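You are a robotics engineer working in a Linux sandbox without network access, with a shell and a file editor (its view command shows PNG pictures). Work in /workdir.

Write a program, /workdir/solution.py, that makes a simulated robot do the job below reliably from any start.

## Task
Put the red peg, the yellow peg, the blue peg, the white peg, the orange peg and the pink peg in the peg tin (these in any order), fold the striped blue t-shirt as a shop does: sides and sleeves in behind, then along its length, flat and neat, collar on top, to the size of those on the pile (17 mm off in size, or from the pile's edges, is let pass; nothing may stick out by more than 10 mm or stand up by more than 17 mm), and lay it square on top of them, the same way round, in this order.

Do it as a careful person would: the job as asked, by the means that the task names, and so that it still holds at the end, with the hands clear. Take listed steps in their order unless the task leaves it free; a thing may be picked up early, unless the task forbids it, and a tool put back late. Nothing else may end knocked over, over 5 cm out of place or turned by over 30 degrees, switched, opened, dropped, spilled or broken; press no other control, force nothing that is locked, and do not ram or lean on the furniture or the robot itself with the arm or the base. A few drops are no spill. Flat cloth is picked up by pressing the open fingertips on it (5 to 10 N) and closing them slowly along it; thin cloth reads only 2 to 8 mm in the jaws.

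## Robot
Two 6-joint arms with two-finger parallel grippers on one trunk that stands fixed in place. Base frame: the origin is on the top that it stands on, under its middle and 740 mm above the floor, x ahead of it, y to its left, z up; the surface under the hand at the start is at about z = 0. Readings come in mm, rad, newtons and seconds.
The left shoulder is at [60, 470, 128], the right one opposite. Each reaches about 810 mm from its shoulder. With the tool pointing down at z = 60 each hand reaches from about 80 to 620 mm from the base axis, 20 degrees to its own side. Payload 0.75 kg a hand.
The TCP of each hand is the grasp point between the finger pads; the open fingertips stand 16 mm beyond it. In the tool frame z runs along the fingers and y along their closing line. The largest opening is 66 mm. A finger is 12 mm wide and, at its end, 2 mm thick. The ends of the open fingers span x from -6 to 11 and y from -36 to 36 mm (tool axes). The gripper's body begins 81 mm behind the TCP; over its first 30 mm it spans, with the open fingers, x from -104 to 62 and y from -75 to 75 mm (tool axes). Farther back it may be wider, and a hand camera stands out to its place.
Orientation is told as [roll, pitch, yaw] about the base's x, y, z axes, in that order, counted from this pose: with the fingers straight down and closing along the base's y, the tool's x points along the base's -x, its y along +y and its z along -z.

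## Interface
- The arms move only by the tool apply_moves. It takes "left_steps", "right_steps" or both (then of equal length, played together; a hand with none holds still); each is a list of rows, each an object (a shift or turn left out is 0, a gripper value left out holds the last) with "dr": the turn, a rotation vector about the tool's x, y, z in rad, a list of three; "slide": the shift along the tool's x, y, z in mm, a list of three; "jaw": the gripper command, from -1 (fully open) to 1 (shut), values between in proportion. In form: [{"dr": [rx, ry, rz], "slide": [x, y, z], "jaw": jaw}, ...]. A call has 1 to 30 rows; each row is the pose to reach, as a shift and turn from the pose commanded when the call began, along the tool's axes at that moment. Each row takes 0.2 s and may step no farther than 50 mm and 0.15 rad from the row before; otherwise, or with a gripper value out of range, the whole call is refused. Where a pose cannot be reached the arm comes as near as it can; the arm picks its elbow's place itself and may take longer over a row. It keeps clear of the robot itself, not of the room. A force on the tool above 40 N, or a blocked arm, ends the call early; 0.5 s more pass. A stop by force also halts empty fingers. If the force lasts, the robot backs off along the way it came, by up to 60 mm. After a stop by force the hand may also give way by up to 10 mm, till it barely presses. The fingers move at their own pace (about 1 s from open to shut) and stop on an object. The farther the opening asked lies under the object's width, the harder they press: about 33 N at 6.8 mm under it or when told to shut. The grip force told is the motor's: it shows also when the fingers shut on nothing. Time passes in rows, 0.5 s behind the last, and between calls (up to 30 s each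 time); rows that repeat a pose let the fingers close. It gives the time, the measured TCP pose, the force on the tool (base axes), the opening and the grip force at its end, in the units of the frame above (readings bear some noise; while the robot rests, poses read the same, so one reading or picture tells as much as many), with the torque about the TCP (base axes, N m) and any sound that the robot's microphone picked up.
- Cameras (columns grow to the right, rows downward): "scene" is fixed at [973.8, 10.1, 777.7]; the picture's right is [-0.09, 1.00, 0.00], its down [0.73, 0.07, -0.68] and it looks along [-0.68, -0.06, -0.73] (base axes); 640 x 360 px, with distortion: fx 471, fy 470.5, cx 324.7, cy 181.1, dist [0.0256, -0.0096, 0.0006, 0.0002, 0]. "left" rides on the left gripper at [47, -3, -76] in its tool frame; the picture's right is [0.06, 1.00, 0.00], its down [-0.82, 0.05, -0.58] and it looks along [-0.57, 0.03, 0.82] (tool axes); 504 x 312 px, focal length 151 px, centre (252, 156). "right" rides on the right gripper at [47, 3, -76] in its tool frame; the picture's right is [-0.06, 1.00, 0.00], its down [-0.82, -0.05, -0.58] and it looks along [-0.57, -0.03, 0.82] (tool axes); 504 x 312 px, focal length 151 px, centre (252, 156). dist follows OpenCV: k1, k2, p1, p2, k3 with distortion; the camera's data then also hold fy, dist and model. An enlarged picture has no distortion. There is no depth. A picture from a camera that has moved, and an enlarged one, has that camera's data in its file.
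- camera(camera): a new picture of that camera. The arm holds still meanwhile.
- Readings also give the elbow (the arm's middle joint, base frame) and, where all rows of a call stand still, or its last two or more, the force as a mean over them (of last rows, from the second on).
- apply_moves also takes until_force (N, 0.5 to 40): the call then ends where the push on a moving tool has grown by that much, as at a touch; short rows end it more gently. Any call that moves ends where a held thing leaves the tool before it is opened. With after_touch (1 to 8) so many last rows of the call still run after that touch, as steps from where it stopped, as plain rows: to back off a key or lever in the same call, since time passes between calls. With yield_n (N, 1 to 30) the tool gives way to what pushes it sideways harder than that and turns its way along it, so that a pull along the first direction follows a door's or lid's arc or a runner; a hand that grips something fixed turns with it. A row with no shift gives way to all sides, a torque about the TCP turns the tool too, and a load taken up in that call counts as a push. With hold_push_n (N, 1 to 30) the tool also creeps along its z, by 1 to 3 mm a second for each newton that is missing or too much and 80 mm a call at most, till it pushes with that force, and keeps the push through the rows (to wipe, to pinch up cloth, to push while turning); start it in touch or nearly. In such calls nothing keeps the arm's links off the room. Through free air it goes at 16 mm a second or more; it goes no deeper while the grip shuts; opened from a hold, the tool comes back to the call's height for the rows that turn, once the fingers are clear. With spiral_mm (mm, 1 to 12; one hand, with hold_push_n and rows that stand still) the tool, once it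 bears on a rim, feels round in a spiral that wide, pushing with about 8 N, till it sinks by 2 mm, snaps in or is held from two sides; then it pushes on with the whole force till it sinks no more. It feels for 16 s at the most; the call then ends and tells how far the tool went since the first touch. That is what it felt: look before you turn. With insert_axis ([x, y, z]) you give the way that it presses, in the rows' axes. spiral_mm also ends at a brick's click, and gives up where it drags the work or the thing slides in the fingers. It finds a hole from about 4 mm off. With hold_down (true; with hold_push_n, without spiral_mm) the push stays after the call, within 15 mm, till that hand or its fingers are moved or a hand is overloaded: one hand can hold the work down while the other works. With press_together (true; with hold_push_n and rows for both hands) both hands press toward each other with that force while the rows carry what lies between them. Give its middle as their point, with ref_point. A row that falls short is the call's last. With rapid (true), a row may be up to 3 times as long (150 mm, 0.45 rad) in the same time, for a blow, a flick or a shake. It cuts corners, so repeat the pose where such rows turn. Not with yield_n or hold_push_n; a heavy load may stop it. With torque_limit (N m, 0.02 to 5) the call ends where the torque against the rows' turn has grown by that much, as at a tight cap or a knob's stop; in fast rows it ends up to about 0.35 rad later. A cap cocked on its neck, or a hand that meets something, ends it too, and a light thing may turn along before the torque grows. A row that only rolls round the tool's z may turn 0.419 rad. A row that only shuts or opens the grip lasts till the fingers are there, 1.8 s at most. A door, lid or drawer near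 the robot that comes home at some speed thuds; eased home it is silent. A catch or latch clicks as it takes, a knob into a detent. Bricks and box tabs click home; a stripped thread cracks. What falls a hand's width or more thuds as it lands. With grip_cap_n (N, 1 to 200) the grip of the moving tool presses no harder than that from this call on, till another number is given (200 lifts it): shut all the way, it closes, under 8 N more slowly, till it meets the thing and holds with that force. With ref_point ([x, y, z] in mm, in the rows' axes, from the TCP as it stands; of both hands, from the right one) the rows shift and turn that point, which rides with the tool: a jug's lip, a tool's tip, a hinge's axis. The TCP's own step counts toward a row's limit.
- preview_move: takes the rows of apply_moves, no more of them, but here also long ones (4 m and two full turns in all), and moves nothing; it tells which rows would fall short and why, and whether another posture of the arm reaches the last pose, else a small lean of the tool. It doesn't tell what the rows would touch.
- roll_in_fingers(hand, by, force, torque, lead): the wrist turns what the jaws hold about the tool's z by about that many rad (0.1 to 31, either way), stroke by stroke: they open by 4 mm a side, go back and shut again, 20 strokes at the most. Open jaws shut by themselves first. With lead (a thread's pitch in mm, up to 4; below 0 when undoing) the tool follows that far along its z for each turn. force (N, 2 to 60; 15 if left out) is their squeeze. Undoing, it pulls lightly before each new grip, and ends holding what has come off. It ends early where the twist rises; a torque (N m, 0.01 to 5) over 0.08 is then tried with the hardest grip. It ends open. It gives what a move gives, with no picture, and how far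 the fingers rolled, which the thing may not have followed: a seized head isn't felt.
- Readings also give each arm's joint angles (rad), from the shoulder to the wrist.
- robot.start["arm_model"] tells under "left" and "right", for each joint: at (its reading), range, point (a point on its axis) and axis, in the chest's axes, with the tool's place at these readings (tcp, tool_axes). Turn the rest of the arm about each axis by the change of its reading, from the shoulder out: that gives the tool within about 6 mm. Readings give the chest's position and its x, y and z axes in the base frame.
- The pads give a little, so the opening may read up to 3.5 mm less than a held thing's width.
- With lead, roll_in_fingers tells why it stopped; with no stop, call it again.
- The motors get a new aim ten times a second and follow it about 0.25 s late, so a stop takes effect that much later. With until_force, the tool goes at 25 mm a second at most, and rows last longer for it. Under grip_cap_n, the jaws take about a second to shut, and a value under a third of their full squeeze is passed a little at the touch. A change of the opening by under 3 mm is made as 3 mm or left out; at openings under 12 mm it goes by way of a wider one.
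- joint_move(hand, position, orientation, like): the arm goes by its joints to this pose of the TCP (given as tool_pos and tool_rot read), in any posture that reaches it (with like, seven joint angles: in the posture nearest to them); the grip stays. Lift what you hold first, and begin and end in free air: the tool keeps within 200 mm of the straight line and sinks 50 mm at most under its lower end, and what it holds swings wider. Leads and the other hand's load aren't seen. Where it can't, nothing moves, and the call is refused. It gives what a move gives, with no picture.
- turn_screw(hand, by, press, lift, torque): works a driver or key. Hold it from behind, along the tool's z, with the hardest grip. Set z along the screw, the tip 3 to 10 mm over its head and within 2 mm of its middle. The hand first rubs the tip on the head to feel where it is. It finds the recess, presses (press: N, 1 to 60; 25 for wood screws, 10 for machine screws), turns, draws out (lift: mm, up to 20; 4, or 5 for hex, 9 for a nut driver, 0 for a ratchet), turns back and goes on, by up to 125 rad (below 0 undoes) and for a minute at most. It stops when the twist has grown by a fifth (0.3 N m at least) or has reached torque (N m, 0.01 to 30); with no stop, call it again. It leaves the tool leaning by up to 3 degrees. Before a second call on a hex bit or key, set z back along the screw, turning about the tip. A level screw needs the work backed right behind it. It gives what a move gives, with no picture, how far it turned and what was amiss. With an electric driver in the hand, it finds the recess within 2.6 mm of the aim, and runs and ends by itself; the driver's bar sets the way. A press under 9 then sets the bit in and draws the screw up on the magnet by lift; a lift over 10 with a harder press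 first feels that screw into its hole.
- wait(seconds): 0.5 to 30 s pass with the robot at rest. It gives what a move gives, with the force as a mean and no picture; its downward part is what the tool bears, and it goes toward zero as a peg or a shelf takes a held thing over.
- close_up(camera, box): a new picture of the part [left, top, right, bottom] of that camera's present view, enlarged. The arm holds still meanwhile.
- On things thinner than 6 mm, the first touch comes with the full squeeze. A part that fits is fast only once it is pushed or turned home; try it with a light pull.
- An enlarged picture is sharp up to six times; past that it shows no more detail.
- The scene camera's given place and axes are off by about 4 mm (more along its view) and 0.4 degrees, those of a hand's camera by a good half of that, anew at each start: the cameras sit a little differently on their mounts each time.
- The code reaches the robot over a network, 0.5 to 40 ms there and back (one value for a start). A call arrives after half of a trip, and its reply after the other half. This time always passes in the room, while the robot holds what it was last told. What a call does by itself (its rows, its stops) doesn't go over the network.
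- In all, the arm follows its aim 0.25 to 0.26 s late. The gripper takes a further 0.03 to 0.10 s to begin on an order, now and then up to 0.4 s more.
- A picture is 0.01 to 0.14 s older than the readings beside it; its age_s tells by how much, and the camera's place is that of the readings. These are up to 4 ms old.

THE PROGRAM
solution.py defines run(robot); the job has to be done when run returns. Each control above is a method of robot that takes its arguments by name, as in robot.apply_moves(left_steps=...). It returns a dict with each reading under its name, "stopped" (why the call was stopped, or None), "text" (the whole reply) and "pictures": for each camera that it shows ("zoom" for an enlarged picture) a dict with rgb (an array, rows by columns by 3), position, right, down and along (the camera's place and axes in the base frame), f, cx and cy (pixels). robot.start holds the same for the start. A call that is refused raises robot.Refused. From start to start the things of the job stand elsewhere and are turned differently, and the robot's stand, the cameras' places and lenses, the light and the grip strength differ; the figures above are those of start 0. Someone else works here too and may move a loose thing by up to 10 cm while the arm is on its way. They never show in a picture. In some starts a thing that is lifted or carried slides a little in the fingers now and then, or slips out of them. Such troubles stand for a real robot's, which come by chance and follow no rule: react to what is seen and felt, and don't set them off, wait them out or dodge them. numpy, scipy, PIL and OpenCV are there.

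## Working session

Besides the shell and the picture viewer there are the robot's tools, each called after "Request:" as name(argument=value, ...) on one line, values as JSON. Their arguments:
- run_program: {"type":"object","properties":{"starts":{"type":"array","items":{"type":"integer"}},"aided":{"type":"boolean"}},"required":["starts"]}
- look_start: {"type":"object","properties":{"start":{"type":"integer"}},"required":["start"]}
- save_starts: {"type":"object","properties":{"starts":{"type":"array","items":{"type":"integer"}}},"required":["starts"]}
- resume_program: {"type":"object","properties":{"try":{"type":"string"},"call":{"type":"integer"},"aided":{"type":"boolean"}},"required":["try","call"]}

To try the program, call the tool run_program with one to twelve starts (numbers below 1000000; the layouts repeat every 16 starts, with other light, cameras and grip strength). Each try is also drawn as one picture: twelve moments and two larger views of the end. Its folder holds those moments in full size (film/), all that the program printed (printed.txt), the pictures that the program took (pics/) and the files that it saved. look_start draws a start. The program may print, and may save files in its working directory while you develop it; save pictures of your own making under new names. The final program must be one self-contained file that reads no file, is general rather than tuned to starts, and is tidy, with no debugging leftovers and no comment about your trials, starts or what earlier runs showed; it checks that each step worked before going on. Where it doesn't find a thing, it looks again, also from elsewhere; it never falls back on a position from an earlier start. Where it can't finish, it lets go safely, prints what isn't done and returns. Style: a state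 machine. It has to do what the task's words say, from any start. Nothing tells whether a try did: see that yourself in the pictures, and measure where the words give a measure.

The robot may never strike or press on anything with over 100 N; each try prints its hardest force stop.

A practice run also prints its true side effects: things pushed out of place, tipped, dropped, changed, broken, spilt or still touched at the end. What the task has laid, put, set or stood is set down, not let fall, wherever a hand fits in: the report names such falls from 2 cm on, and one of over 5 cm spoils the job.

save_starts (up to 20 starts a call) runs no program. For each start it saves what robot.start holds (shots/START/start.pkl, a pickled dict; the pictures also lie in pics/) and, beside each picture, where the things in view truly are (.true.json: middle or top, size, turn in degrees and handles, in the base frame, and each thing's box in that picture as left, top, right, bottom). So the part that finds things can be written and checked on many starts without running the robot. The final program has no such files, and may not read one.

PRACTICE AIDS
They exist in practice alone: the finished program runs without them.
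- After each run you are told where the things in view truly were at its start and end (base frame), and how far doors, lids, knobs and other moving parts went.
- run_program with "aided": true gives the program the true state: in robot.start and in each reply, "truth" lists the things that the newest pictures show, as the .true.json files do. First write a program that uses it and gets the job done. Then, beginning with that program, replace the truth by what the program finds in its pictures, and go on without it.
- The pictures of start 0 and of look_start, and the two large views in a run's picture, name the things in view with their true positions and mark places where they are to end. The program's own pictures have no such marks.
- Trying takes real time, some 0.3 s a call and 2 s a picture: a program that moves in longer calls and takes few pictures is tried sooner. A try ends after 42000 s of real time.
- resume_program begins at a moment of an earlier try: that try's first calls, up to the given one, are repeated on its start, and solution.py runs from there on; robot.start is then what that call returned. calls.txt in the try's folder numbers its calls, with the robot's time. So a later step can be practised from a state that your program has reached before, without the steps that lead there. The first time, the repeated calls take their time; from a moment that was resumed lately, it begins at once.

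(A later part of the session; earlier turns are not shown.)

View /workdir/dev/m.png

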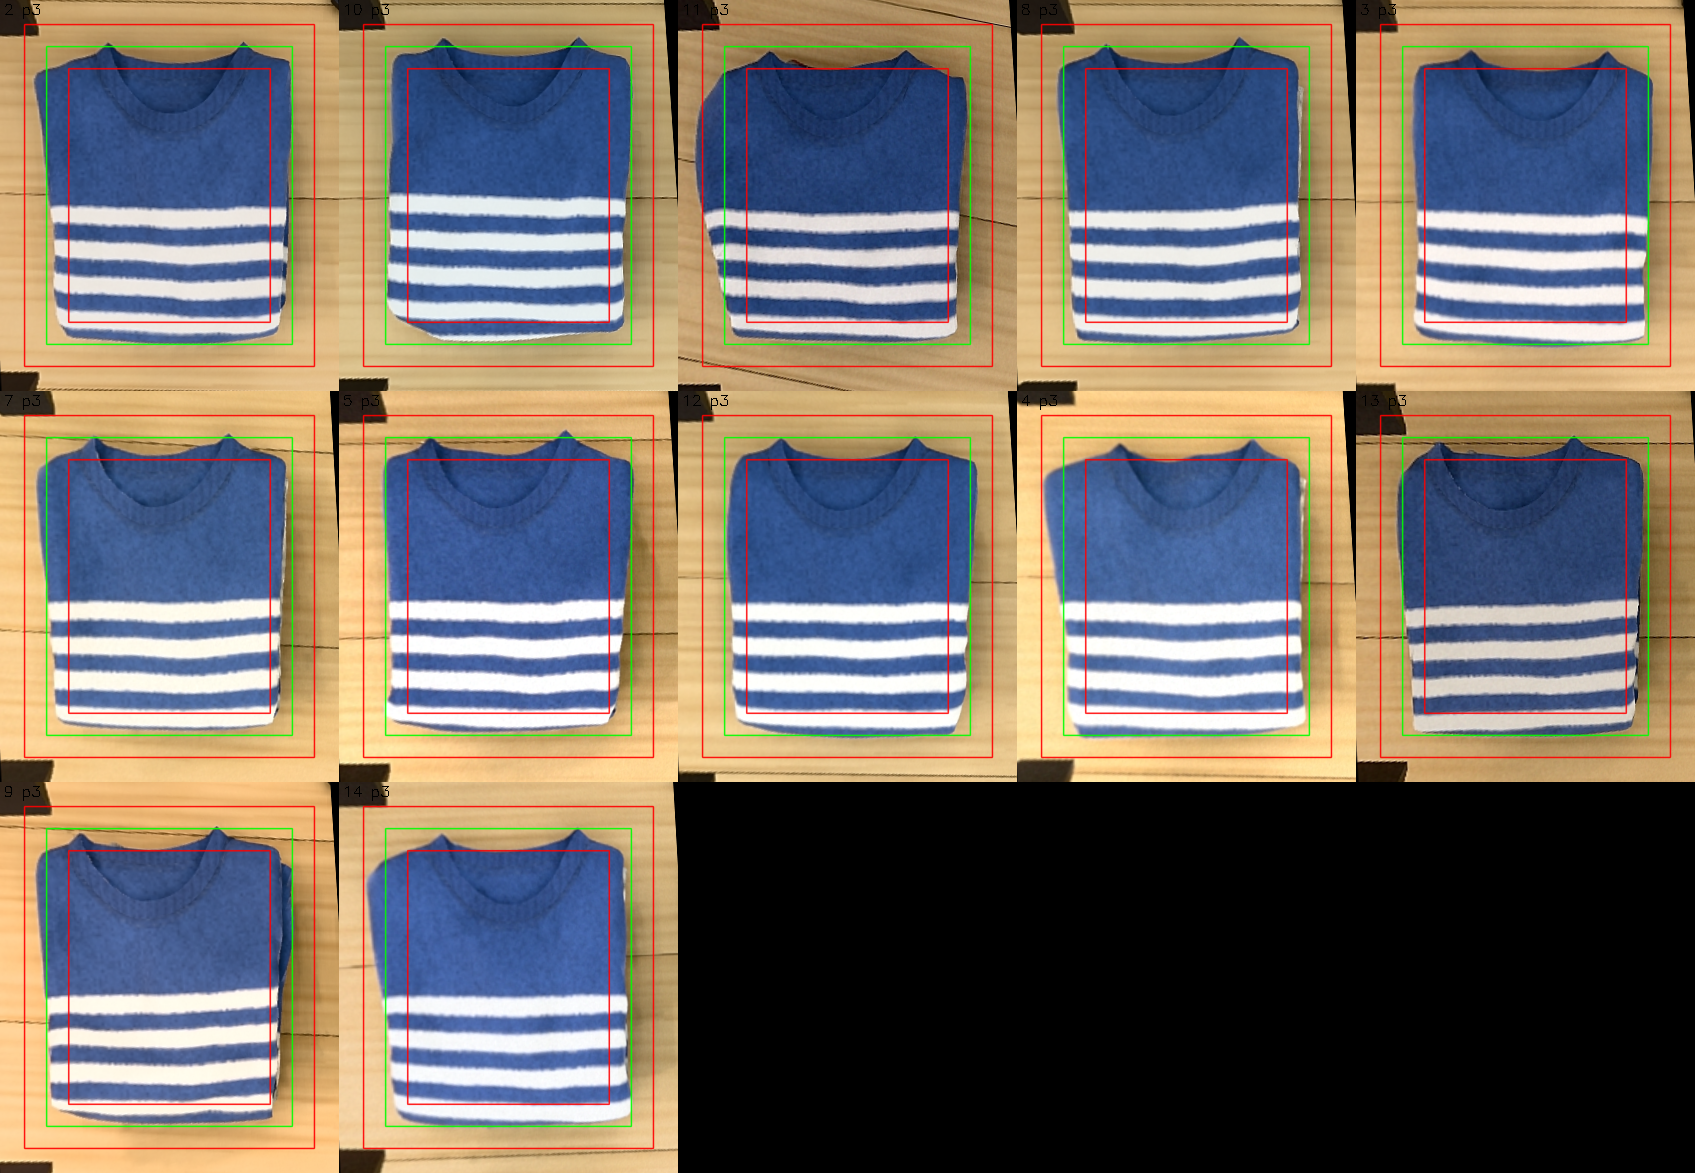

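```bash
cd /workdir/dev; cat parts/10_head.py parts/20_arm.py parts/30_view.py
```

```text
"""Puts six pegs in their tin, folds a t-shirt and lays it on the pile."""
from collections import Counter, namedtuple

import cv2
import numpy as np
from scipy.optimize import least_squares
from scipy.spatial.transform import Rotation

# Lengths are in mm, in the base frame. A hand's pose is that of its fingertips.

UP = np.array([0.0, 0.0, 1.0])
FINGERS_DOWN = np.diag([-1.0, 1.0, -1.0])
SHOULDERS = {"left": np.array([60.0, 470.0, 128.0]), "right": np.array([60.0, -470.0, 128.0])}
UPPER_ARM, FOREARM, HAND, TIP = 305.9, 300.1, 216.0, 16.0
MOST_STRETCH = 584.0
MOST_BEND, MOST_ROLL = 2.1, 2.85       # of the wrist, in rad
FULL_OPENING = 66.0

Pose = namedtuple("Pose", "p R")
Step = namedtuple("Step", "pose opening press", defaults=(None, 0.0))


class Trouble(Exception):
    """A step of the job did not work."""


def turn(vector):
    return Rotation.from_rotvec(vector).as_matrix()


def turn_between(a, b):
    return Rotation.from_matrix(b @ a.T).as_rotvec()


def heading(degrees):
    return np.array([np.cos(np.radians(degrees)), np.sin(np.radians(degrees)), 0.0])


def bearing(vector):
    return float(np.degrees(np.arctan2(vector[1], vector[0])))


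def wrap(degrees, period=360.0):
    return (degrees + period / 2) % period - period / 2


def at(point, z):
    return np.array([point[0], point[1], z], float)


def attitude(yaw, lean=0.0, toward=None):
    """Fingers down, turned by yaw, then leaning their tips toward a bearing (default: yaw)."""
    axis = np.cross(heading(yaw if toward is None else toward), UP)
    return turn(np.radians(lean) * axis) @ turn(np.radians(yaw) * UP) @ FINGERS_DOWN


def raised(pose, by):
    return Pose(pose.p + by * UP, pose.R)


def at_height(pose, z):
    return Pose(at(pose.p, z), pose.R)


def blend(a, b, t):
    return Pose(a.p + t * (b.p - a.p), turn(t * turn_between(a.R, b.R)) @ a.R)


class Frame:
    """A place and a bearing on the table."""

    def __init__(self, origin, yaw):
        self.origin, self.yaw = at(origin, 0.0), float(yaw)
        self.u, self.v = heading(yaw), heading(yaw + 90)

    def point(self, u, v, z=0.0):
        return self.origin + u * self.u + v * self.v + z * UP

    def local(self, points):
        d = np.asarray(points, float)[..., :2] - self.origin[:2]
        return np.stack([d @ self.u[:2], d @ self.v[:2]], -1)

    def moved(self, u=0.0, v=0.0, yaw=0.0):
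        return Frame(self.point(u, v), self.yaw + yaw)


# ---------------------------------------------------------------- the arms

class Arm:
    """One arm's model: the errors of its readings, its sag and its friction."""

    COMPLIANCE = np.array([9.2, 6.5, 8.6, 15.0, 18.0, 50.0]) * 1e-6     # rad per N mm
    FRICTION = np.array([4.0, 11.0, 10.0, 3.0, 3.0, 6.0]) * 1e-3        # rad of lag

    def __init__(self, side):
        self.side, self.shoulder = side, SHOULDERS[side]
        self.offsets, self.shift, self.mount = np.zeros(6), np.zeros(3), np.zeros(6)
        self.lag = np.zeros(6)
        self.trim = np.zeros(6)
        self.aim = self.goal = None

    def skeleton(self, pose):
        """The six joint axes and a point on each, elbow up."""
        wrist = pose.p - HAND * pose.R[:, 2]
        span = wrist - self.shoulder
        length = min(np.linalg.norm(span), UPPER_ARM + FOREARM - 1.0)
        out = heading(bearing(span))
        rise = np.arctan2(span[2], span @ out) + np.arccos(
            (UPPER_ARM ** 2 + length ** 2 - FOREARM ** 2) / (2 * UPPER_ARM * length))
        elbow = self.shoulder + UPPER_ARM * (np.cos(rise) * out + np.sin(rise) * UP)
        across, along = np.cross(UP, out), (wrist - elbow) / np.linalg.norm(wrist - elbow)
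        pitch = np.cross(along, pose.R[:, 2])
        pitch /= max(np.linalg.norm(pitch), 1e-6)
        return (np.array([UP, across, across, along, pitch, pose.R[:, 2]]),
                np.array([self.shoulder, self.shoulder, elbow, wrist, wrist, wrist]))

    def jacobian(self, pose, point=None):
        axes, pivots = self.skeleton(pose)
        return np.hstack([np.cross(axes, (pose.p if point is None else point) - pivots), axes]).T

    def bent(self, pose, angles):
        """The pose after each joint has turned by a further small angle."""
        p, R = pose
        for axis, pivot, angle in list(zip(*self.skeleton(pose), angles))[::-1]:
            step = turn(axis * angle)
            p, R = pivot + step @ (p - pivot), step @ R
        return Pose(p, R)

    def stretch(self, pose):
        return np.linalg.norm(pose.p - HAND * pose.R[:, 2] - self.shoulder)

    def wrist(self, pose):
        """How far the wrist is bent, and how far it is rolled."""
        along, pitch, fingers = self.skeleton(pose)[0][3:]
        return np.arccos(np.clip([along @ fingers, pitch @ pose.R[:, 1]], -1, 1))

    def within_reach(self, pose):
        """The pose, with the fingers turned away from the shoulder as far as arm and wrist demand."""
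        span = pose.p - self.shoulder
        length = np.linalg.norm(span)
        allowed = np.arccos(np.clip((length ** 2 + HAND ** 2 - MOST_STRETCH ** 2) / (2 * HAND * length), -1, 1))
        excess = np.arccos(np.clip(pose.R[:, 2] @ span / length, -1, 1)) - allowed
        axis = np.cross(pose.R[:, 2], span)
        axis /= np.linalg.norm(axis)
        pose = Pose(pose.p, turn(max(excess, 0.0) * axis) @ pose.R)
        for _ in range(3):
            pose = Pose(pose.p, turn(max(self.wrist(pose)[0] - MOST_BEND, 0.0) * axis) @ pose.R)
        return pose

    def truly(self, read):
        p, R = self.bent(read, self.offsets)
        return Pose(p + self.shift, R)

    def as_read(self, true):
        read = true
        for _ in range(3):
            p, R = self.truly(read)
            read = Pose(read.p + true.p - p, true.R @ R.T @ read.R)
        return read

    def camera(self, read, view):
        """A view of this hand's camera, put where the camera truly is."""
        true = self.truly(read)
        back = true.R @ read.R.T
        position = true.p + back @ (view.position - read.p) + true.R @ self.mount[:3]
        return view.placed(position, turn(true.R @ self.mount[3:]) @ back @ view.axes)

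    def sag(self, pose):
        axes, pivots = self.skeleton(pose)
        lever = lambda joint, arm: -axes[joint] @ np.cross(arm, UP)
        upper, fore, hand = pivots[2] - pivots[1], pivots[3] - pivots[2], 100 * pose.R[:, 2]
        return 1e-6 * np.array([
            0.0,
            2000 + 42.4 * lever(1, upper) + 23.7 * lever(1, fore) + 45 * lever(1, hand),
            4500 + 7.0 * lever(2, fore) + 62 * lever(2, hand),
            180 * lever(3, hand), 90 * lever(4, hand), 0.0])

    def advance(self, step):
        """The pose to command so that the fingertips come to this step's pose and press."""
        pose = self.within_reach(step.pose)
        read = self.as_read(pose)
        jacobian = self.jacobian(read)
        way = np.r_[pose.p - self.goal.p, turn_between(self.goal.R, pose.R)]
        rates = np.linalg.solve(jacobian.T @ jacobian + 1e-3 * np.eye(6), jacobian.T @ way)
        self.lag = np.clip(self.lag + rates / 0.006, -1.0, 1.0)
        self.goal = pose
        load = self.COMPLIANCE * (jacobian[:3].T @ (-step.press * UP))
        p, R = self.bent(read, self.FRICTION * self.lag - self.sag(read) + load)
        return Pose(p + self.trim[:3], turn(self.trim[3:]) @ R)


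def as_row(origin, pose, opening):
    row = {"slide": (origin.R.T @ (pose.p - origin.p)).tolist(),
           "dr": Rotation.from_matrix(origin.R.T @ pose.R).as_rotvec().tolist()}
    if opening is not None:
        row["jaw"] = float(np.clip(1 - 2 * opening / FULL_OPENING, -1, 1))
    return row


class Rig:
    """Moves the hands through true poses and takes their pictures."""

    def __init__(self, robot):
        self.robot, self.reply = robot, robot.start
        self.arms = {side: Arm(side) for side in SHOULDERS}
        for side in self.arms:
            self.resync(side)

    def read(self, side):
        R = Rotation.from_euler("xyz", self.reply[side + "_tool_rot"]).as_matrix() @ FINGERS_DOWN
        return Pose(np.array(self.reply[side + "_tool_pos"], float) + TIP * R[:, 2], R)

    def pose(self, side):
        return self.arms[side].truly(self.read(side))

    def goal(self, side):
        return self.arms[side].goal

    def width(self, side):
        return float(self.reply[side + "_gripper_width"])

    def resync(self, side):
        """Works the commanded pose out of the readings, where it is not known."""
        arm, read = self.arms[side], self.read(side)
        axes, pivots = arm.skeleton(read)
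        torques = np.cross(axes, pivots[3] - pivots) @ np.array(self.reply[side + "_contact_force"])
        arm.aim = arm.bent(read, -arm.sag(read) - arm.COMPLIANCE * torques)
        arm.goal = arm.truly(read)

    def jump(self, side, pose):
        """Goes by the joints to a pose in free air; the commanded pose is then known exactly."""
        arm = self.arms[side]
        arm.trim[:] = 0.0
        before, aim = arm.goal, arm.advance(Step(pose))
        angles = Rotation.from_matrix(aim.R @ FINGERS_DOWN).as_euler("xyz")
        try:
            self.reply = self.robot.joint_move(
                hand=side, position=(aim.p - TIP * aim.R[:, 2]).tolist(), orientation=angles.tolist(),
                like=[0.0, 0.0, 0.0, 1.5, 0.0, 1.4, 0.0])
        except self.robot.Refused:
            arm.goal = before
            raise
        arm.aim = aim
        if self.reply["stopped"]:
            self.resync(side)
            raise Trouble(f"the {side} arm was stopped: {self.reply['stopped']}")

    def play(self, paths, **options):
        """Plays one list of steps for each hand, all of one length, a step to a row where it fits."""
        tool = lambda aim: Pose(aim.p - TIP * aim.R[:, 2], aim.R)
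        arms = [self.arms[side] for side in paths]
        rows = [[(tool(arm.aim), None) for arm in arms]]
        for steps in zip(*paths.values()):
            before = [pose for pose, _ in rows[-1]]
            for arm, step in zip(arms, steps):
                arm.aim = arm.advance(step)
            count = int(max(max(np.linalg.norm(tool(arm.aim).p - pose.p) / 48,
                                np.linalg.norm(turn_between(pose.R, arm.aim.R)) / 0.14)
                            for arm, pose in zip(arms, before))) + 1
            rows += [[(blend(pose, tool(arm.aim), (i + 1) / count), step.opening)
                      for arm, pose, step in zip(arms, before, steps)] for i in range(count)]
        for first in range(0, len(rows) - 1, 30):
            origins, *batch = rows[first:first + 31]
            steps = {side + "_steps": [as_row(origins[i][0], *row[i]) for row in batch]
                     for i, side in enumerate(paths)}
            self.reply = self.robot.apply_moves(**steps, **options)
            if self.reply["stopped"]:
                for side in paths:
                    self.resync(side)
                if "until_force" in options:
                    return
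                raise Trouble(f"a move was stopped: {self.reply['stopped']}")
        if any(np.linalg.norm(self.pose(side).p - self.goal(side).p) > 35 + 5 * steps[-1].press
               for side, steps in paths.items()):
            for side in paths:
                self.resync(side)
            raise Trouble("a hand fell short of its goal")

    def line(self, routes, pace=30.0):
        """Steps along straight legs between each hand's waypoints, the hands keeping time."""
        last = {side: self.goal(side) for side in routes}
        paths = {side: [] for side in routes}
        for leg in zip(*routes.values()):
            ends = {side: end if isinstance(end, Step) else Step(end) for side, end in zip(routes, leg)}
            count = max(max(np.linalg.norm(end.pose.p - last[side].p) / pace,
                            np.linalg.norm(turn_between(last[side].R, end.pose.R)) / 0.11)
                        for side, end in ends.items())
            count = max(1, int(np.ceil(count)))
            for side, end in ends.items():
                paths[side] += [end._replace(pose=blend(last[side], end.pose, (i + 1) / count))
                                for i in range(count)]
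                last[side] = end.pose
        return paths

    def go(self, routes, pace=30.0, **options):
        self.play(self.line(routes, pace), **options)

    def travel(self, side, pose):
        """Goes to a pose in free air: by the joints, or else up, across and down."""
        try:
            self.jump(side, pose)
        except self.robot.Refused:
            here = self.goal(side)
            self.go({side: [raised(end, max(0.0, 190.0 - end.p[2])) for end in (here, pose)] + [pose]}, pace=45)

    def picture(self, camera, box=None):
        """A new picture, or an enlarged part of one, with the camera's place as it is told."""
        if box is None:
            return View(self.robot.camera(camera=camera)["pictures"][camera],
                        past_fingers(self.width(camera)) if camera in self.arms else None)
        return View(self.robot.close_up(camera=camera, box=[int(b) for b in box])["pictures"]["zoom"])

    def look(self, side, box=None):
        """A new picture of a hand's camera, from where that truly is."""
        return self.arms[side].camera(self.read(side), self.picture(side, box))


# ---------------------------------------------------------------- pictures

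class View:
    """A picture, its camera and the part of it that the fingers leave free."""

    def __init__(self, picture, free=None):
        self.picture, self.free = picture, free
        self.rgb = np.ascontiguousarray(picture["rgb"])
        self.position = np.array(picture["position"], float)
        self.axes = np.stack([picture["right"], picture["down"], picture["along"]], 1).astype(float)
        self.focal = np.array([picture["f"], picture.get("fy", picture["f"])], float)
        self.centre = np.array([picture["cx"], picture["cy"]], float) - 0.5
        self.dist = picture.get("dist")

    def placed(self, position, axes):
        view = View(self.picture, self.free)
        view.position, view.axes = position, axes
        return view

    def project(self, points):
        local = (np.asarray(points, float) - self.position) @ self.axes
        depth = np.maximum(local[..., 2], 1e-3)
        x, y = np.clip(local[..., 0] / depth, -3, 3), np.clip(local[..., 1] / depth, -3, 3)
        if self.dist is not None:
            k1, k2, p1, p2, k3 = self.dist[:5]
            r2 = np.minimum(x * x + y * y, 2.0)
            gain = 1 + r2 * (k1 + r2 * (k2 + r2 * k3))
            x, y = (x * gain + 2 * p1 * x * y + p2 * (r2 + 2 * x * x),
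                    y * gain + 2 * p2 * x * y + p1 * (r2 + 2 * y * y))
        pixels = np.stack([x, y], -1) * self.focal + self.centre
        return np.where(local[..., 2:] > 5, pixels, -99.0)

    def sample(self, image, points):
        """An image's values at these points in space, and where they are seen."""
        pixels = self.project(points).astype(np.float32)
        free = np.ones(image.shape[:2], np.float32) if self.free is None else self.free
        warp = lambda source: cv2.remap(source, pixels[..., 0], pixels[..., 1], cv2.INTER_LINEAR)
        return warp(image), warp(free) > 0.99


def past_fingers(opening):
    """The part of a hand's picture that the fingers leave free."""
    free = np.ones((312, 504), np.float32)
    finger = np.array([[206, 116], [207, 145], [160, 312], [0, 312], [0, 147], [70, 140], [130, 139]])
    finger[:, 0] += (np.array([0.7, 0.7, 1.7, 0, 0, 0.7, 0.7]) * (FULL_OPENING - opening)).astype(int)
    cv2.fillPoly(free, [finger], 0.0)
    cv2.fillPoly(free, [np.c_[504 - finger[:, 0], finger[:, 1]]], 0.0)
    return cv2.erode(free, np.ones((7, 7), np.uint8))


def blue_and_wood(rgb):
    """How far each pixel is blue cloth, and how far wood; white is neither."""
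    rgb = rgb.astype(np.float32)
    chroma = (rgb[..., 2] - rgb[..., 0]) / (rgb.sum(2) + 30)
    return np.dstack([np.clip((chroma - 0.02) / 0.14, 0, 1), np.clip((-chroma - 0.05) / 0.05, 0, 1)])


class Sheet:
    """A grid of points on a level plane: rows go along a frame's u, columns along its v."""

    def __init__(self, frame, u_range, v_range, step, z):
        self.frame, self.step, self.corner = frame, step, np.array([u_range[0], v_range[0]], float)
        self.u, self.v = np.meshgrid(np.arange(*u_range, step), np.arange(*v_range, step), indexing="ij")
        self.points = frame.origin + self.u[..., None] * frame.u + self.v[..., None] * frame.v + z * UP

    def draw(self, outline):
        """The share of each cell that a polygon, given in the frame, covers."""
        fine = np.zeros((4 * self.u.shape[0], 4 * self.u.shape[1]), np.uint8)
        cells = ((np.asarray(outline, float) - self.corner) / self.step * 4 + 1.5)[:, ::-1]
        cv2.fillPoly(fine, [np.round(cells * 16).astype(np.int32)], 255, shift=4)
        return cv2.resize(fine, self.u.shape[::-1], interpolation=cv2.INTER_AREA).astype(np.float32) / 255


def register(view, sheet, pattern, usable):
    """The camera pose from which a picture fits a pattern on the table, and how sure that is."""
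    image, start = blue_and_wood(view.rgb), view
    for blur in (24, 24, 18, 18, 12, 12, 12, 6, 6, 6, 3, 3, 3, 2, 2, 2):
        seen, known = view.sample(image, sheet.points)
        rays = sheet.points - view.position
        distance = np.linalg.norm(rays, axis=2)
        steepness = -rays[..., 2] / distance
        known = (known & usable & (steepness > 0.3)).astype(np.float32)
        smooth = lambda a: cv2.GaussianBlur(a, (0, 0), blur / sheet.step)
        cover = smooth(known)[..., None] + 1e-6
        a, b = smooth(seen * known[..., None]) / cover, smooth(pattern * known[..., None]) / cover
        du, dv = np.gradient((a + b) / (2 * sheet.step), axis=(0, 1))
        used = (known > 0) & (cover[..., 0] > 0.7) & ((du ** 2 + dv ** 2).sum(2) > 1e-6)
        if used.sum() < 300:
            return None
        ray = rays[used]
        slope = du[used][..., None] * sheet.frame.u + dv[used][..., None] * sheet.frame.v
        slope[..., 2] = -np.einsum("nck,nk->nc", slope, ray) / ray[:, 2:]
        jacobian = np.concatenate([slope, np.cross(ray[:, None], slope)], 2).reshape(-1, 6)
        misfit = (a - b)[used]
        weight = (steepness[used] * 250 / np.maximum(distance[used], 200))[:, None] ** 2
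        weight = (weight / (1 + (misfit / 0.25) ** 2)).ravel()
        information = jacobian.T @ (jacobian * weight[:, None])
        prior = np.diag([15.0 ** -2] * 3 + [0.08 ** -2] * 3) * 0.04 * (blur / sheet.step) ** 2
        moved = np.r_[view.position - start.position, turn_between(start.axes, view.axes)]
        change = np.linalg.solve(information + prior, jacobian.T @ (misfit.ravel() * weight) - prior @ moved)
        view = view.placed(view.position + change[:3], turn(change[3:]) @ view.axes)
    return view, information, float(np.sqrt(np.mean(misfit ** 2)))
```

```bash
cd /workdir/dev; cat parts/40_shirt.py parts/45_things.py parts/50_survey.py parts/52_pegs.py
```

```text
# ---------------------------------------------------------------- the open shirt

# The shirt's frame: the origin is in the middle of the hem, u runs from the collar to the hem.
HALF_OUTLINE = np.array([[0, 166.5], [-260, 167.5], [-261.5, 170], [-249, 204], [-337, 259], [-341, 259.5],
                         [-346, 255], [-403, 157], [-436, 71], [-441, 64], [-450, 54.5], [-441, 39],
                         [-436.5, 20], [-435, 0]])
OUTLINE = np.vstack([HALF_OUTLINE, HALF_OUTLINE[-2::-1] * [1, -1]])
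STRIPES, STRIPE_WIDTH, STRIPE_REACH = -141.5 - 28.1 * np.arange(7), 14.7, 131.5
CLOTH_TOP = 2.5


def shirt_pattern(frame, step=2.0):
    """A sheet round the open shirt, what blue_and_wood gives on it, and the part worth comparing."""
    sheet = Sheet(frame, (-490, 40), (-300, 300), step, CLOTH_TOP)
    cloth = sheet.draw(OUTLINE)
    half = np.array([[-1, -1], [-1, 1], [1, 1], [1, -1]]) * [STRIPE_WIDTH / 2, STRIPE_REACH]
    white = sum(sheet.draw(half + [u, 0]) for u in STRIPES)
    near = cv2.dilate(cloth, np.ones((int(50 / step),) * 2, np.uint8)) > 0.5
    return sheet, np.dstack([cloth - white, 1 - cloth]), near


def find_open_shirt(view):
    """The frame of the open shirt in a picture and how well it fits (0 to 1), by trying all turns."""
    table = Sheet(Frame((0, 0), 0), (-200, 1000), (-700, 1000), 5.0, CLOTH_TOP)
    image, known = view.sample(blue_and_wood(view.rgb), table.points)
    image = (image[..., 0] - image[..., 1]) * known

    def match(yaw):
        sheet = Sheet(Frame((0, 0), 0), (-360, 360), (-360, 360), table.step, 0)
        spin = turn(np.radians(yaw) * UP)[:2, :2].T
        cloth = sheet.draw((OUTLINE + [225, 0]) @ spin)
        half = np.array([[-1, -1], [-1, 1], [1, 1], [1, -1]]) * [STRIPE_WIDTH / 2, STRIPE_REACH]
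        white = sum(sheet.draw((half + [u + 225, 0]) @ spin) for u in STRIPES)
        rim = cv2.dilate(cloth, np.ones((13, 13), np.uint8)) - cloth
        mask = cloth - 1.5 * white - rim
        _, score, _, (column, row) = cv2.minMaxLoc(cv2.matchTemplate(image, mask, cv2.TM_CCORR))
        middle = table.corner - sheet.corner + table.step * np.array([row, column])
        return score / (cloth - white + rim).sum(), yaw, tuple(middle)

    yaw = max(match(yaw) for yaw in np.arange(-180.0, 180.0, 6.0))[1]
    score, yaw, middle = max(match(yaw + d) for d in np.arange(-4.0, 4.1, 1.0))
    return Frame(middle, yaw).moved(225), score


def frame_seen_from(frame, view, fitted):
    """Where a frame lies if a camera stands as in view, given that it fits the frame from fitted."""
    points = []
    for point in (frame.point(-225 + u, v, CLOTH_TOP) for u in (-150, 150) for v in (-120, 120)):
        ray = view.axes @ fitted.axes.T @ (point - fitted.position)
        points.append(view.position + ray * (CLOTH_TOP - view.position[2]) / ray[2])
    along = points[2] + points[3] - points[0] - points[1]
    across = points[1] + points[3] - points[0] - points[2]
    return Frame(np.mean(points, 0), bearing(along + np.cross(across, UP))).moved(225)


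def locate_open_shirt(view):
    """The frame of the open shirt, or None if the picture does not show it so."""
    frame, score = find_open_shirt(view)
    fit = register(view, *shirt_pattern(frame)) if score > 0.35 else None
    return frame_seen_from(frame, view, fit[0]) if fit is not None and fit[2] < 0.3 else None


Sighting = namedtuple("Sighting", "side read told fitted information")


def calibrate(rig, sightings, shirt):
    """Fits both arms' errors and the shirt's place to the sightings; gives the shirt and the misfits."""
    spread = np.r_[np.tile(np.r_[np.radians([1.2, 0.6, 0.9, 3.0, 1.6, 1.6]), [2.5] * 3,
                                 [2.0] * 3, np.radians([0.3] * 3)], 2), 7.0, 7.0, np.radians(0.6)]
    floor = np.diag([0.7 ** 2] * 3 + [np.radians(0.12) ** 2] * 3)
    middle, x = shirt.point(-225, 0), np.zeros(len(spread))
    for _ in range(5):
        normal, gradient, misfits = np.diag(spread ** -2), -x / spread ** 2, []
        spin = turn(x[32] * UP)
        for s in sightings:
            arm, block = rig.arms[s.side], 15 * list(rig.arms).index(s.side)
            position = middle + spin @ (s.fitted.position - middle) + at(x[30:], 0)
            expected = arm.camera(s.read, s.told)
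            error = np.r_[position - expected.position, turn_between(expected.axes, spin @ s.fitted.axes)]
            jacobian = np.zeros((6, len(x)))
            jacobian[:, block:block + 6] = arm.jacobian(s.read, s.told.position)
            jacobian[:3, block + 6:block + 9] = np.eye(3)
            jacobian[:3, block + 9:block + 12] = jacobian[3:, block + 12:block + 15] = s.read.R
            jacobian[:2, 30:32] = -np.eye(2)
            jacobian[:, 32] = -np.r_[np.cross(UP, position - middle), UP]
            weight = np.linalg.inv(floor + 4.0 * np.linalg.inv(s.information))
            misfits.append(float(error @ weight @ error))
            weight /= 1 + misfits[-1] / 60
            normal += jacobian.T @ weight @ jacobian
            gradient += jacobian.T @ weight @ error
        x += np.linalg.solve(normal, gradient)
        for arm, values in zip(rig.arms.values(), (x[:15].copy(), x[15:30].copy())):
            arm.offsets, arm.shift, arm.mount = values[:6], values[6:9], values[9:]
    return Frame(middle[:2] + x[30:32], shirt.yaw + np.degrees(x[32])).moved(225), misfits


# ---------------------------------------------------------------- pegs, tin and pile

def tints(view):
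    """Each pixel's lightness, redness and blueness, as logs of ratios to those of the table."""
    logs = np.log(view.rgb.astype(np.float32) + 8)
    image = np.dstack([logs.max(2), logs[..., 0] - logs[..., 1], logs[..., 2] - logs[..., 1]])
    light, red, blue = np.moveaxis(image, 2, 0)
    wood = (light > 4.7) & (red > -0.02) & (red < 0.4) & (blue < -0.15) & (blue > -0.7)
    if wood.sum() < 200:
        raise Trouble("a picture shows none of the table")
    return image - np.median(image[wood], 0)


COLOURS = {
    "red": lambda light, red, blue: (red > 0.42) & (blue > -0.12) & (blue < 0.42),
    "yellow": lambda light, red, blue: (blue < -0.2 - 2.2 * red) & (blue < -0.1) & (abs(red + 0.03) < 0.16) & (light > -1.2),
    "blue": lambda light, red, blue: (blue > 0.5) & (red < -0.23) & (light > -1.3),
    "white": lambda light, red, blue: (blue > 0.17) & (blue < 0.45) & (red < -0.06) & (light > -0.7),
    "orange": lambda light, red, blue: (red > 0.19) & (blue < np.minimum(-0.02, 0.45 - 1.5 * red)) & (light > -1.0),
    "pink": lambda light, red, blue: (red > 0.02) & (blue > 0.25 + 0.3 * red) & (light > -1.0),
    "green": lambda light, red, blue: (red < -0.23) & (blue < 0.12) & (light > -2.0),
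    "cream": lambda light, red, blue: (blue > 0.13) & (blue < 0.45) & (red < -0.04) & (light > -0.55),
    "cloth": lambda light, red, blue: (blue > 0.3) & (red < -0.12) & (light > -1.6),
    "wood": lambda light, red, blue: (abs(blue + 2.2 * red) < 0.22) & (blue > -0.3) & (blue < 0.15) & (light > -0.9),
    "dark": lambda light, red, blue: light < -1.1,
}
PEGS = ("red", "yellow", "blue", "white", "orange", "pink")


def prism(quarter, heights):
    return np.array([[su * u, sv * v, z] for u, v in quarter for su in (-1, 1) for sv in (-1, 1) for z in heights], float)


# A peg's and the tin's u runs along their length; the pile's from the collar to the fold.
PEG = prism([(40, 8)], (1, 16))
TIN = prism([(85, 55), (82, 62), (75, 65)], (1, 50))
PILE = np.array([[u, side * v, 33.0] for side in (-1, 1)
                 for u, v in ((-110, 50), (-94, 86), (-86, 91), (0, 90), (95, 86), (107, 80), (110, 68))])
PILE_LENGTH, PILE_WIDTH, PILE_TOP = 229.0, 189.0, 42.0


class Plan:
    """What a view shows on a sheet, sorted by colour."""

    def __init__(self, view, sheet):
        image, known = view.sample(tints(view), sheet.points)
        self.view, self.sheet, self.known = view, sheet, known
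        self.tints = np.moveaxis(image, 2, 0)

    def where(self, colour):
        return COLOURS[colour](*self.tints) & self.known

    def disc(self, width):
        return cv2.getStructuringElement(cv2.MORPH_ELLIPSE, (int(width / self.sheet.step) | 1,) * 2)

    def grown(self, mask, by):
        return cv2.dilate(mask.astype(np.uint8), self.disc(2 * by + 1)) > 0

    def blobs(self, mask, least, most, bridge, speck):
        """The mask's patches with an area in these bounds, gaps bridged and specks dropped."""
        mask = cv2.morphologyEx(mask.astype(np.uint8), cv2.MORPH_CLOSE, self.disc(bridge))
        _, labels, stats, _ = cv2.connectedComponentsWithStats(cv2.morphologyEx(mask, cv2.MORPH_OPEN, self.disc(speck)))
        areas = stats[:, cv2.CC_STAT_AREA] * self.sheet.step ** 2
        return [labels == i for i in np.flatnonzero((areas > least) & (areas < most)) if i > 0]

    def fit(self, blob, solid, yaws, hidden):
        """The misfit and the frame of the solid whose silhouette bounds a blob best."""
        eye, level = self.view.position, self.sheet.points[0, 0, 2]
        rim = blob & self.grown(~blob, self.sheet.step)
        points = self.sheet.points[rim]
        ways = np.array([heading(angle) for angle in range(0, 360, 10)])
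        seen = ~self.grown(hidden, 3.0)[rim][np.argmax(points @ ways.T, 0)]
        if seen.sum() < 14:
            return np.inf, None
        ways = ways[seen]
        reach = (points @ ways.T).max(0) + self.sheet.step / 2

        def misfits(x):
            rays = at(x, 0) + solid @ turn(np.radians(x[2]) * UP).T - eye
            return ((eye + rays * (level - eye[2]) / rays[:, 2:]) @ ways.T).max(0) - reach

        best = min((least_squares(misfits, [*points.mean(0)[:2], yaw], loss="cauchy", f_scale=3.0, max_nfev=25)
                    for yaw in yaws), key=lambda result: result.cost)
        return float(np.mean(np.abs(best.fun))), Frame(best.x, best.x[2])


def around(point, reach, step, z):
    return Sheet(Frame(point, 0), (-reach, reach), (-reach, reach), step, z)


def facing_like(frame, yaw):
    """The frame, turned by half a turn if that brings it nearer to a bearing."""
    return frame and Frame(frame.origin, yaw + wrap(frame.yaw - yaw, 180.0))


def find_peg(plan, colour, shirt, ruled_out=()):
    """The frame of the peg of this colour on the table, or None."""
    cloth = plan.grown(plan.sheet.draw(plan.sheet.frame.local([shirt.point(*p) for p in OUTLINE])) > 0, 6.0)
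    tin = plan.grown(sum(plan.blobs(plan.where("green"), 300, np.inf, 3.0, 5.0), np.zeros(cloth.shape)), 10.0)
    hidden = ~plan.known | (cloth & (colour in ("blue", "white"))) | (tin & (colour == "yellow"))
    own, wood = plan.where(colour) & ~hidden, plan.where("wood")
    shaded = plan.grown(own, 7.0) & ~(wood | cloth | tin | hidden)
    found = [(7.0, None)]
    for blob in plan.blobs(own | shaded, 450, 5000, 9.0, 5.0):
        ring = plan.grown(blob, 22.0) & ~plan.grown(blob, 6.0) & plan.known & ~(cloth | tin)
        share = own[blob].mean()
        if share > 0.2 and (ring.sum() == 0 or wood[ring].mean() > 0.58):
            misfit, peg = plan.fit(blob, PEG, (0, 45, 90, 135), hidden)
            if peg is not None and all(np.linalg.norm(peg.origin - place) > 12 for place in ruled_out):
                found.append((misfit + 3.0 * (1 - share), peg))
    return min(found, key=lambda fit: fit[0])[1]


def find_tin(plan):
    green = plan.where("green")
    hidden = plan.grown(~plan.known, 6.0) | (plan.where("dark") & ~plan.grown(green, 1.0))
    blobs = plan.blobs(green, 1500, 70000, 9.0, 9.0)
    if not blobs:
        return None
    largest = max(blobs, key=np.sum)
    whole = sum(blob for blob in blobs if (plan.grown(blob, 40.0) & largest).any()) > 0
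    misfit, tin = plan.fit(whole, TIN, (0, 45, 90, 135), hidden)
    return tin if misfit < 6.0 else None


def find_pile(plan, yaw):
    """The frame of the pile with its cream shirt on top, turned about as given, or None."""
    hidden = ~plan.known | plan.where("dark")
    fits = [plan.fit(blob, PILE, (yaw - 40, yaw, yaw + 40), hidden)
            for blob in plan.blobs(plan.where("cream"), 15000, 50000, 7.0, 19.0)]
    return facing_like(min(fits + [(5.0, None)], key=lambda fit: fit[0])[1], yaw)


def find_loaded_pile(plan, yaw):
    """The same with the striped shirt on top, whose stripes tell how it is turned."""
    stripes = plan.where("cream")
    du, dv = np.gradient(cv2.GaussianBlur(stripes.astype(np.float32), (0, 0), 2.0))
    for blob in plan.blobs(plan.where("cloth") | stripes, 25000, 70000, 9.0, 19.0):
        across = np.angle(np.sum((du + 1j * dv)[~plan.grown(~blob, 15.0)] ** 2), True) / 2
        frame = facing_like(plan.sheet.frame.moved(yaw=across), yaw)
        spots = frame.local(plan.sheet.points[blob])
        if (np.abs(np.ptp(spots, axis=0) - (PILE_LENGTH, PILE_WIDTH)) < 60).all():
            return frame.moved(*(spots.min(0) + spots.max(0)) / 2)
    return None


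# ---------------------------------------------------------------- finding the bearings

PARKED = {"left": Pose(np.array([300.0, 560.0, 230.0]), attitude(0)),
          "right": Pose(np.array([300.0, -500.0, 230.0]), attitude(0))}
LENS = np.array([47.0, 0.0, -92.0])      # a hand's camera, from its fingertips


def viewpoint(arm, target, height, yaw, lean=0.0):
    """The pose that shows a target in the free part of the hand's picture, from this far above it."""
    R = attitude(yaw, lean)
    for _ in range(8):
        gaze = R @ [-0.16, 0.0, 1.0]
        pose = Pose(target + gaze * height / gaze[2] - R @ LENS, R)
        R = blend(pose, arm.within_reach(pose), 0.5).R
    return pose


def sight_shirt(rig, side, shirt):
    """Takes pictures of the open shirt from several poses of one hand and registers them."""
    arm, pattern, sightings = rig.arms[side], shirt_pattern(shirt), []
    near = 40.0 if side == "left" else -80.0
    for u, v, z, spin, lean in ((-240, near, 200, 0, 0), (-290, near, 150, 75, 0), (-180, near, 130, 30, 25),
                                (-160, near, 170, -40, 0), (-250, near, 130, -90, 0), (-300, near, 110, -30, 20)):
        target = shirt.point(u, v)
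        toward = bearing(target - arm.shoulder)
        for angle in np.arange(lean, 50.0, 3.0):
            R = attitude(toward + spin, angle, toward)
            gaze = R @ [-0.2, 0.0, 1.0]
            pose = Pose(target + gaze * z / gaze[2], R)
            if arm.stretch(pose) < MOST_STRETCH - 10:
                break
        try:
            rig.jump(side, pose)
        except rig.robot.Refused:
            continue
        told = rig.picture(side)
        fit = register(told, *pattern)
        if fit is not None and fit[2] < 0.3:
            sightings.append(Sighting(side, rig.read(side), told, fit[0], fit[1]))
    return sightings


# ---------------------------------------------------------------- handling pegs

PEG_HEIGHT, TIN_FLOOR, CARRY_HEIGHT = 17.0, 4.0, 85.0
PEG_WIDTHS = (7.0, 24.0)        # what the jaws read on a peg
# Places in the tin (u, v, layer): four pegs across its floor, two crosswise on top of them.
SLOTS = ((-42, 0, 0), (42, 0, 0), (-14, 0, 0), (14, 0, 0), (0, -20, 1), (0, 20, 1))

Grasp = namedtuple("Grasp", "pose yaw lean")


def outward(arm, frame, turned=0.0):
    """The frame, turned by an angle and pointing away from the arm's shoulder."""
    return facing_like(frame.moved(yaw=turned), bearing(frame.origin - arm.shoulder))


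def tip_height(lean, roll=0.0):
    return 4.0 + 10.0 * np.sin(np.radians(abs(lean))) + 18.0 * np.sin(np.radians(abs(roll)))


def plan_grasp(arm, peg):
    """The most upright grasp within reach that closes across the peg's middle."""
    options = sorted(((spin / 11) ** 2 + (lean / 24) ** 2 + (roll / 5) ** 2, spin, lean, roll)
                     for spin in np.arange(-40.0, 41.0, 4.0) for lean in np.arange(-30.0, 46.0, 3.0)
                     for roll in np.arange(-12.0, 13.0, 2.0))
    for _, spin, lean, roll in options:
        yaw = outward(arm, peg).yaw + spin
        pose = Pose(peg.point(0, 0, tip_height(lean, roll)),
                    attitude(yaw, np.hypot(lean, roll), yaw + bearing((lean, roll))))
        if arm.stretch(pose) <= MOST_STRETCH:
            return Grasp(pose, yaw, lean)
    raise Trouble("a peg lies out of reach")


def over(grasp, by):
    way = UP - grasp.pose.R[:, 2]
    return Pose(grasp.pose.p + by * way / np.linalg.norm(way), grasp.pose.R)


def come_down(rig, side, pose, clearance, **options):
    """Lowers a hand onto a pose, correcting on the way for how far it trails its command."""
    rig.go({side: [raised(pose, clearance)] * 3}, pace=22)
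    error = raised(pose, clearance).p - rig.pose(side).p
    rig.arms[side].trim[:3] += 0.5 * np.clip(error, -8, 8)
    rig.go({side: [pose] * 2}, pace=10, **options)


def holds_peg(rig, side):
    return PEG_WIDTHS[0] < rig.width(side) < PEG_WIDTHS[1]


def held_offset(rig, side, view, grasp, colour):
    """How far the held peg's middle lies beyond the fingertips, judged by its near end."""
    hand = rig.pose(side)
    level = Pose(tip_height(grasp.lean) * UP, attitude(0, grasp.lean))
    back = level.R @ hand.R.T
    as_if_laid = view.placed(level.p + back @ (view.position - hand.p), back @ view.axes)
    plan = Plan(as_if_laid, Sheet(Frame((0, 0), 0), (-70, 0), (-14, 14), 1.0, 4.0))
    rows = np.flatnonzero(plan.where(colour).sum(1) >= 3)
    return float(plan.sheet.u[rows[0], 0]) + 40.0 if len(rows) > 8 else 0.0


def set_down_pose(arm, tin, slot, grasp, offset):
    u, v, layer = slot
    way = outward(arm, Frame(tin.point(u, v), tin.yaw), 0.0 if layer else 90.0)
    lean = np.clip(grasp.lean, -36.0, 36.0)
    height = TIN_FLOOR + layer * PEG_HEIGHT + tip_height(lean) + 1.5
    return Pose(way.point(-offset, 0, height), attitude(way.yaw, lean))
```

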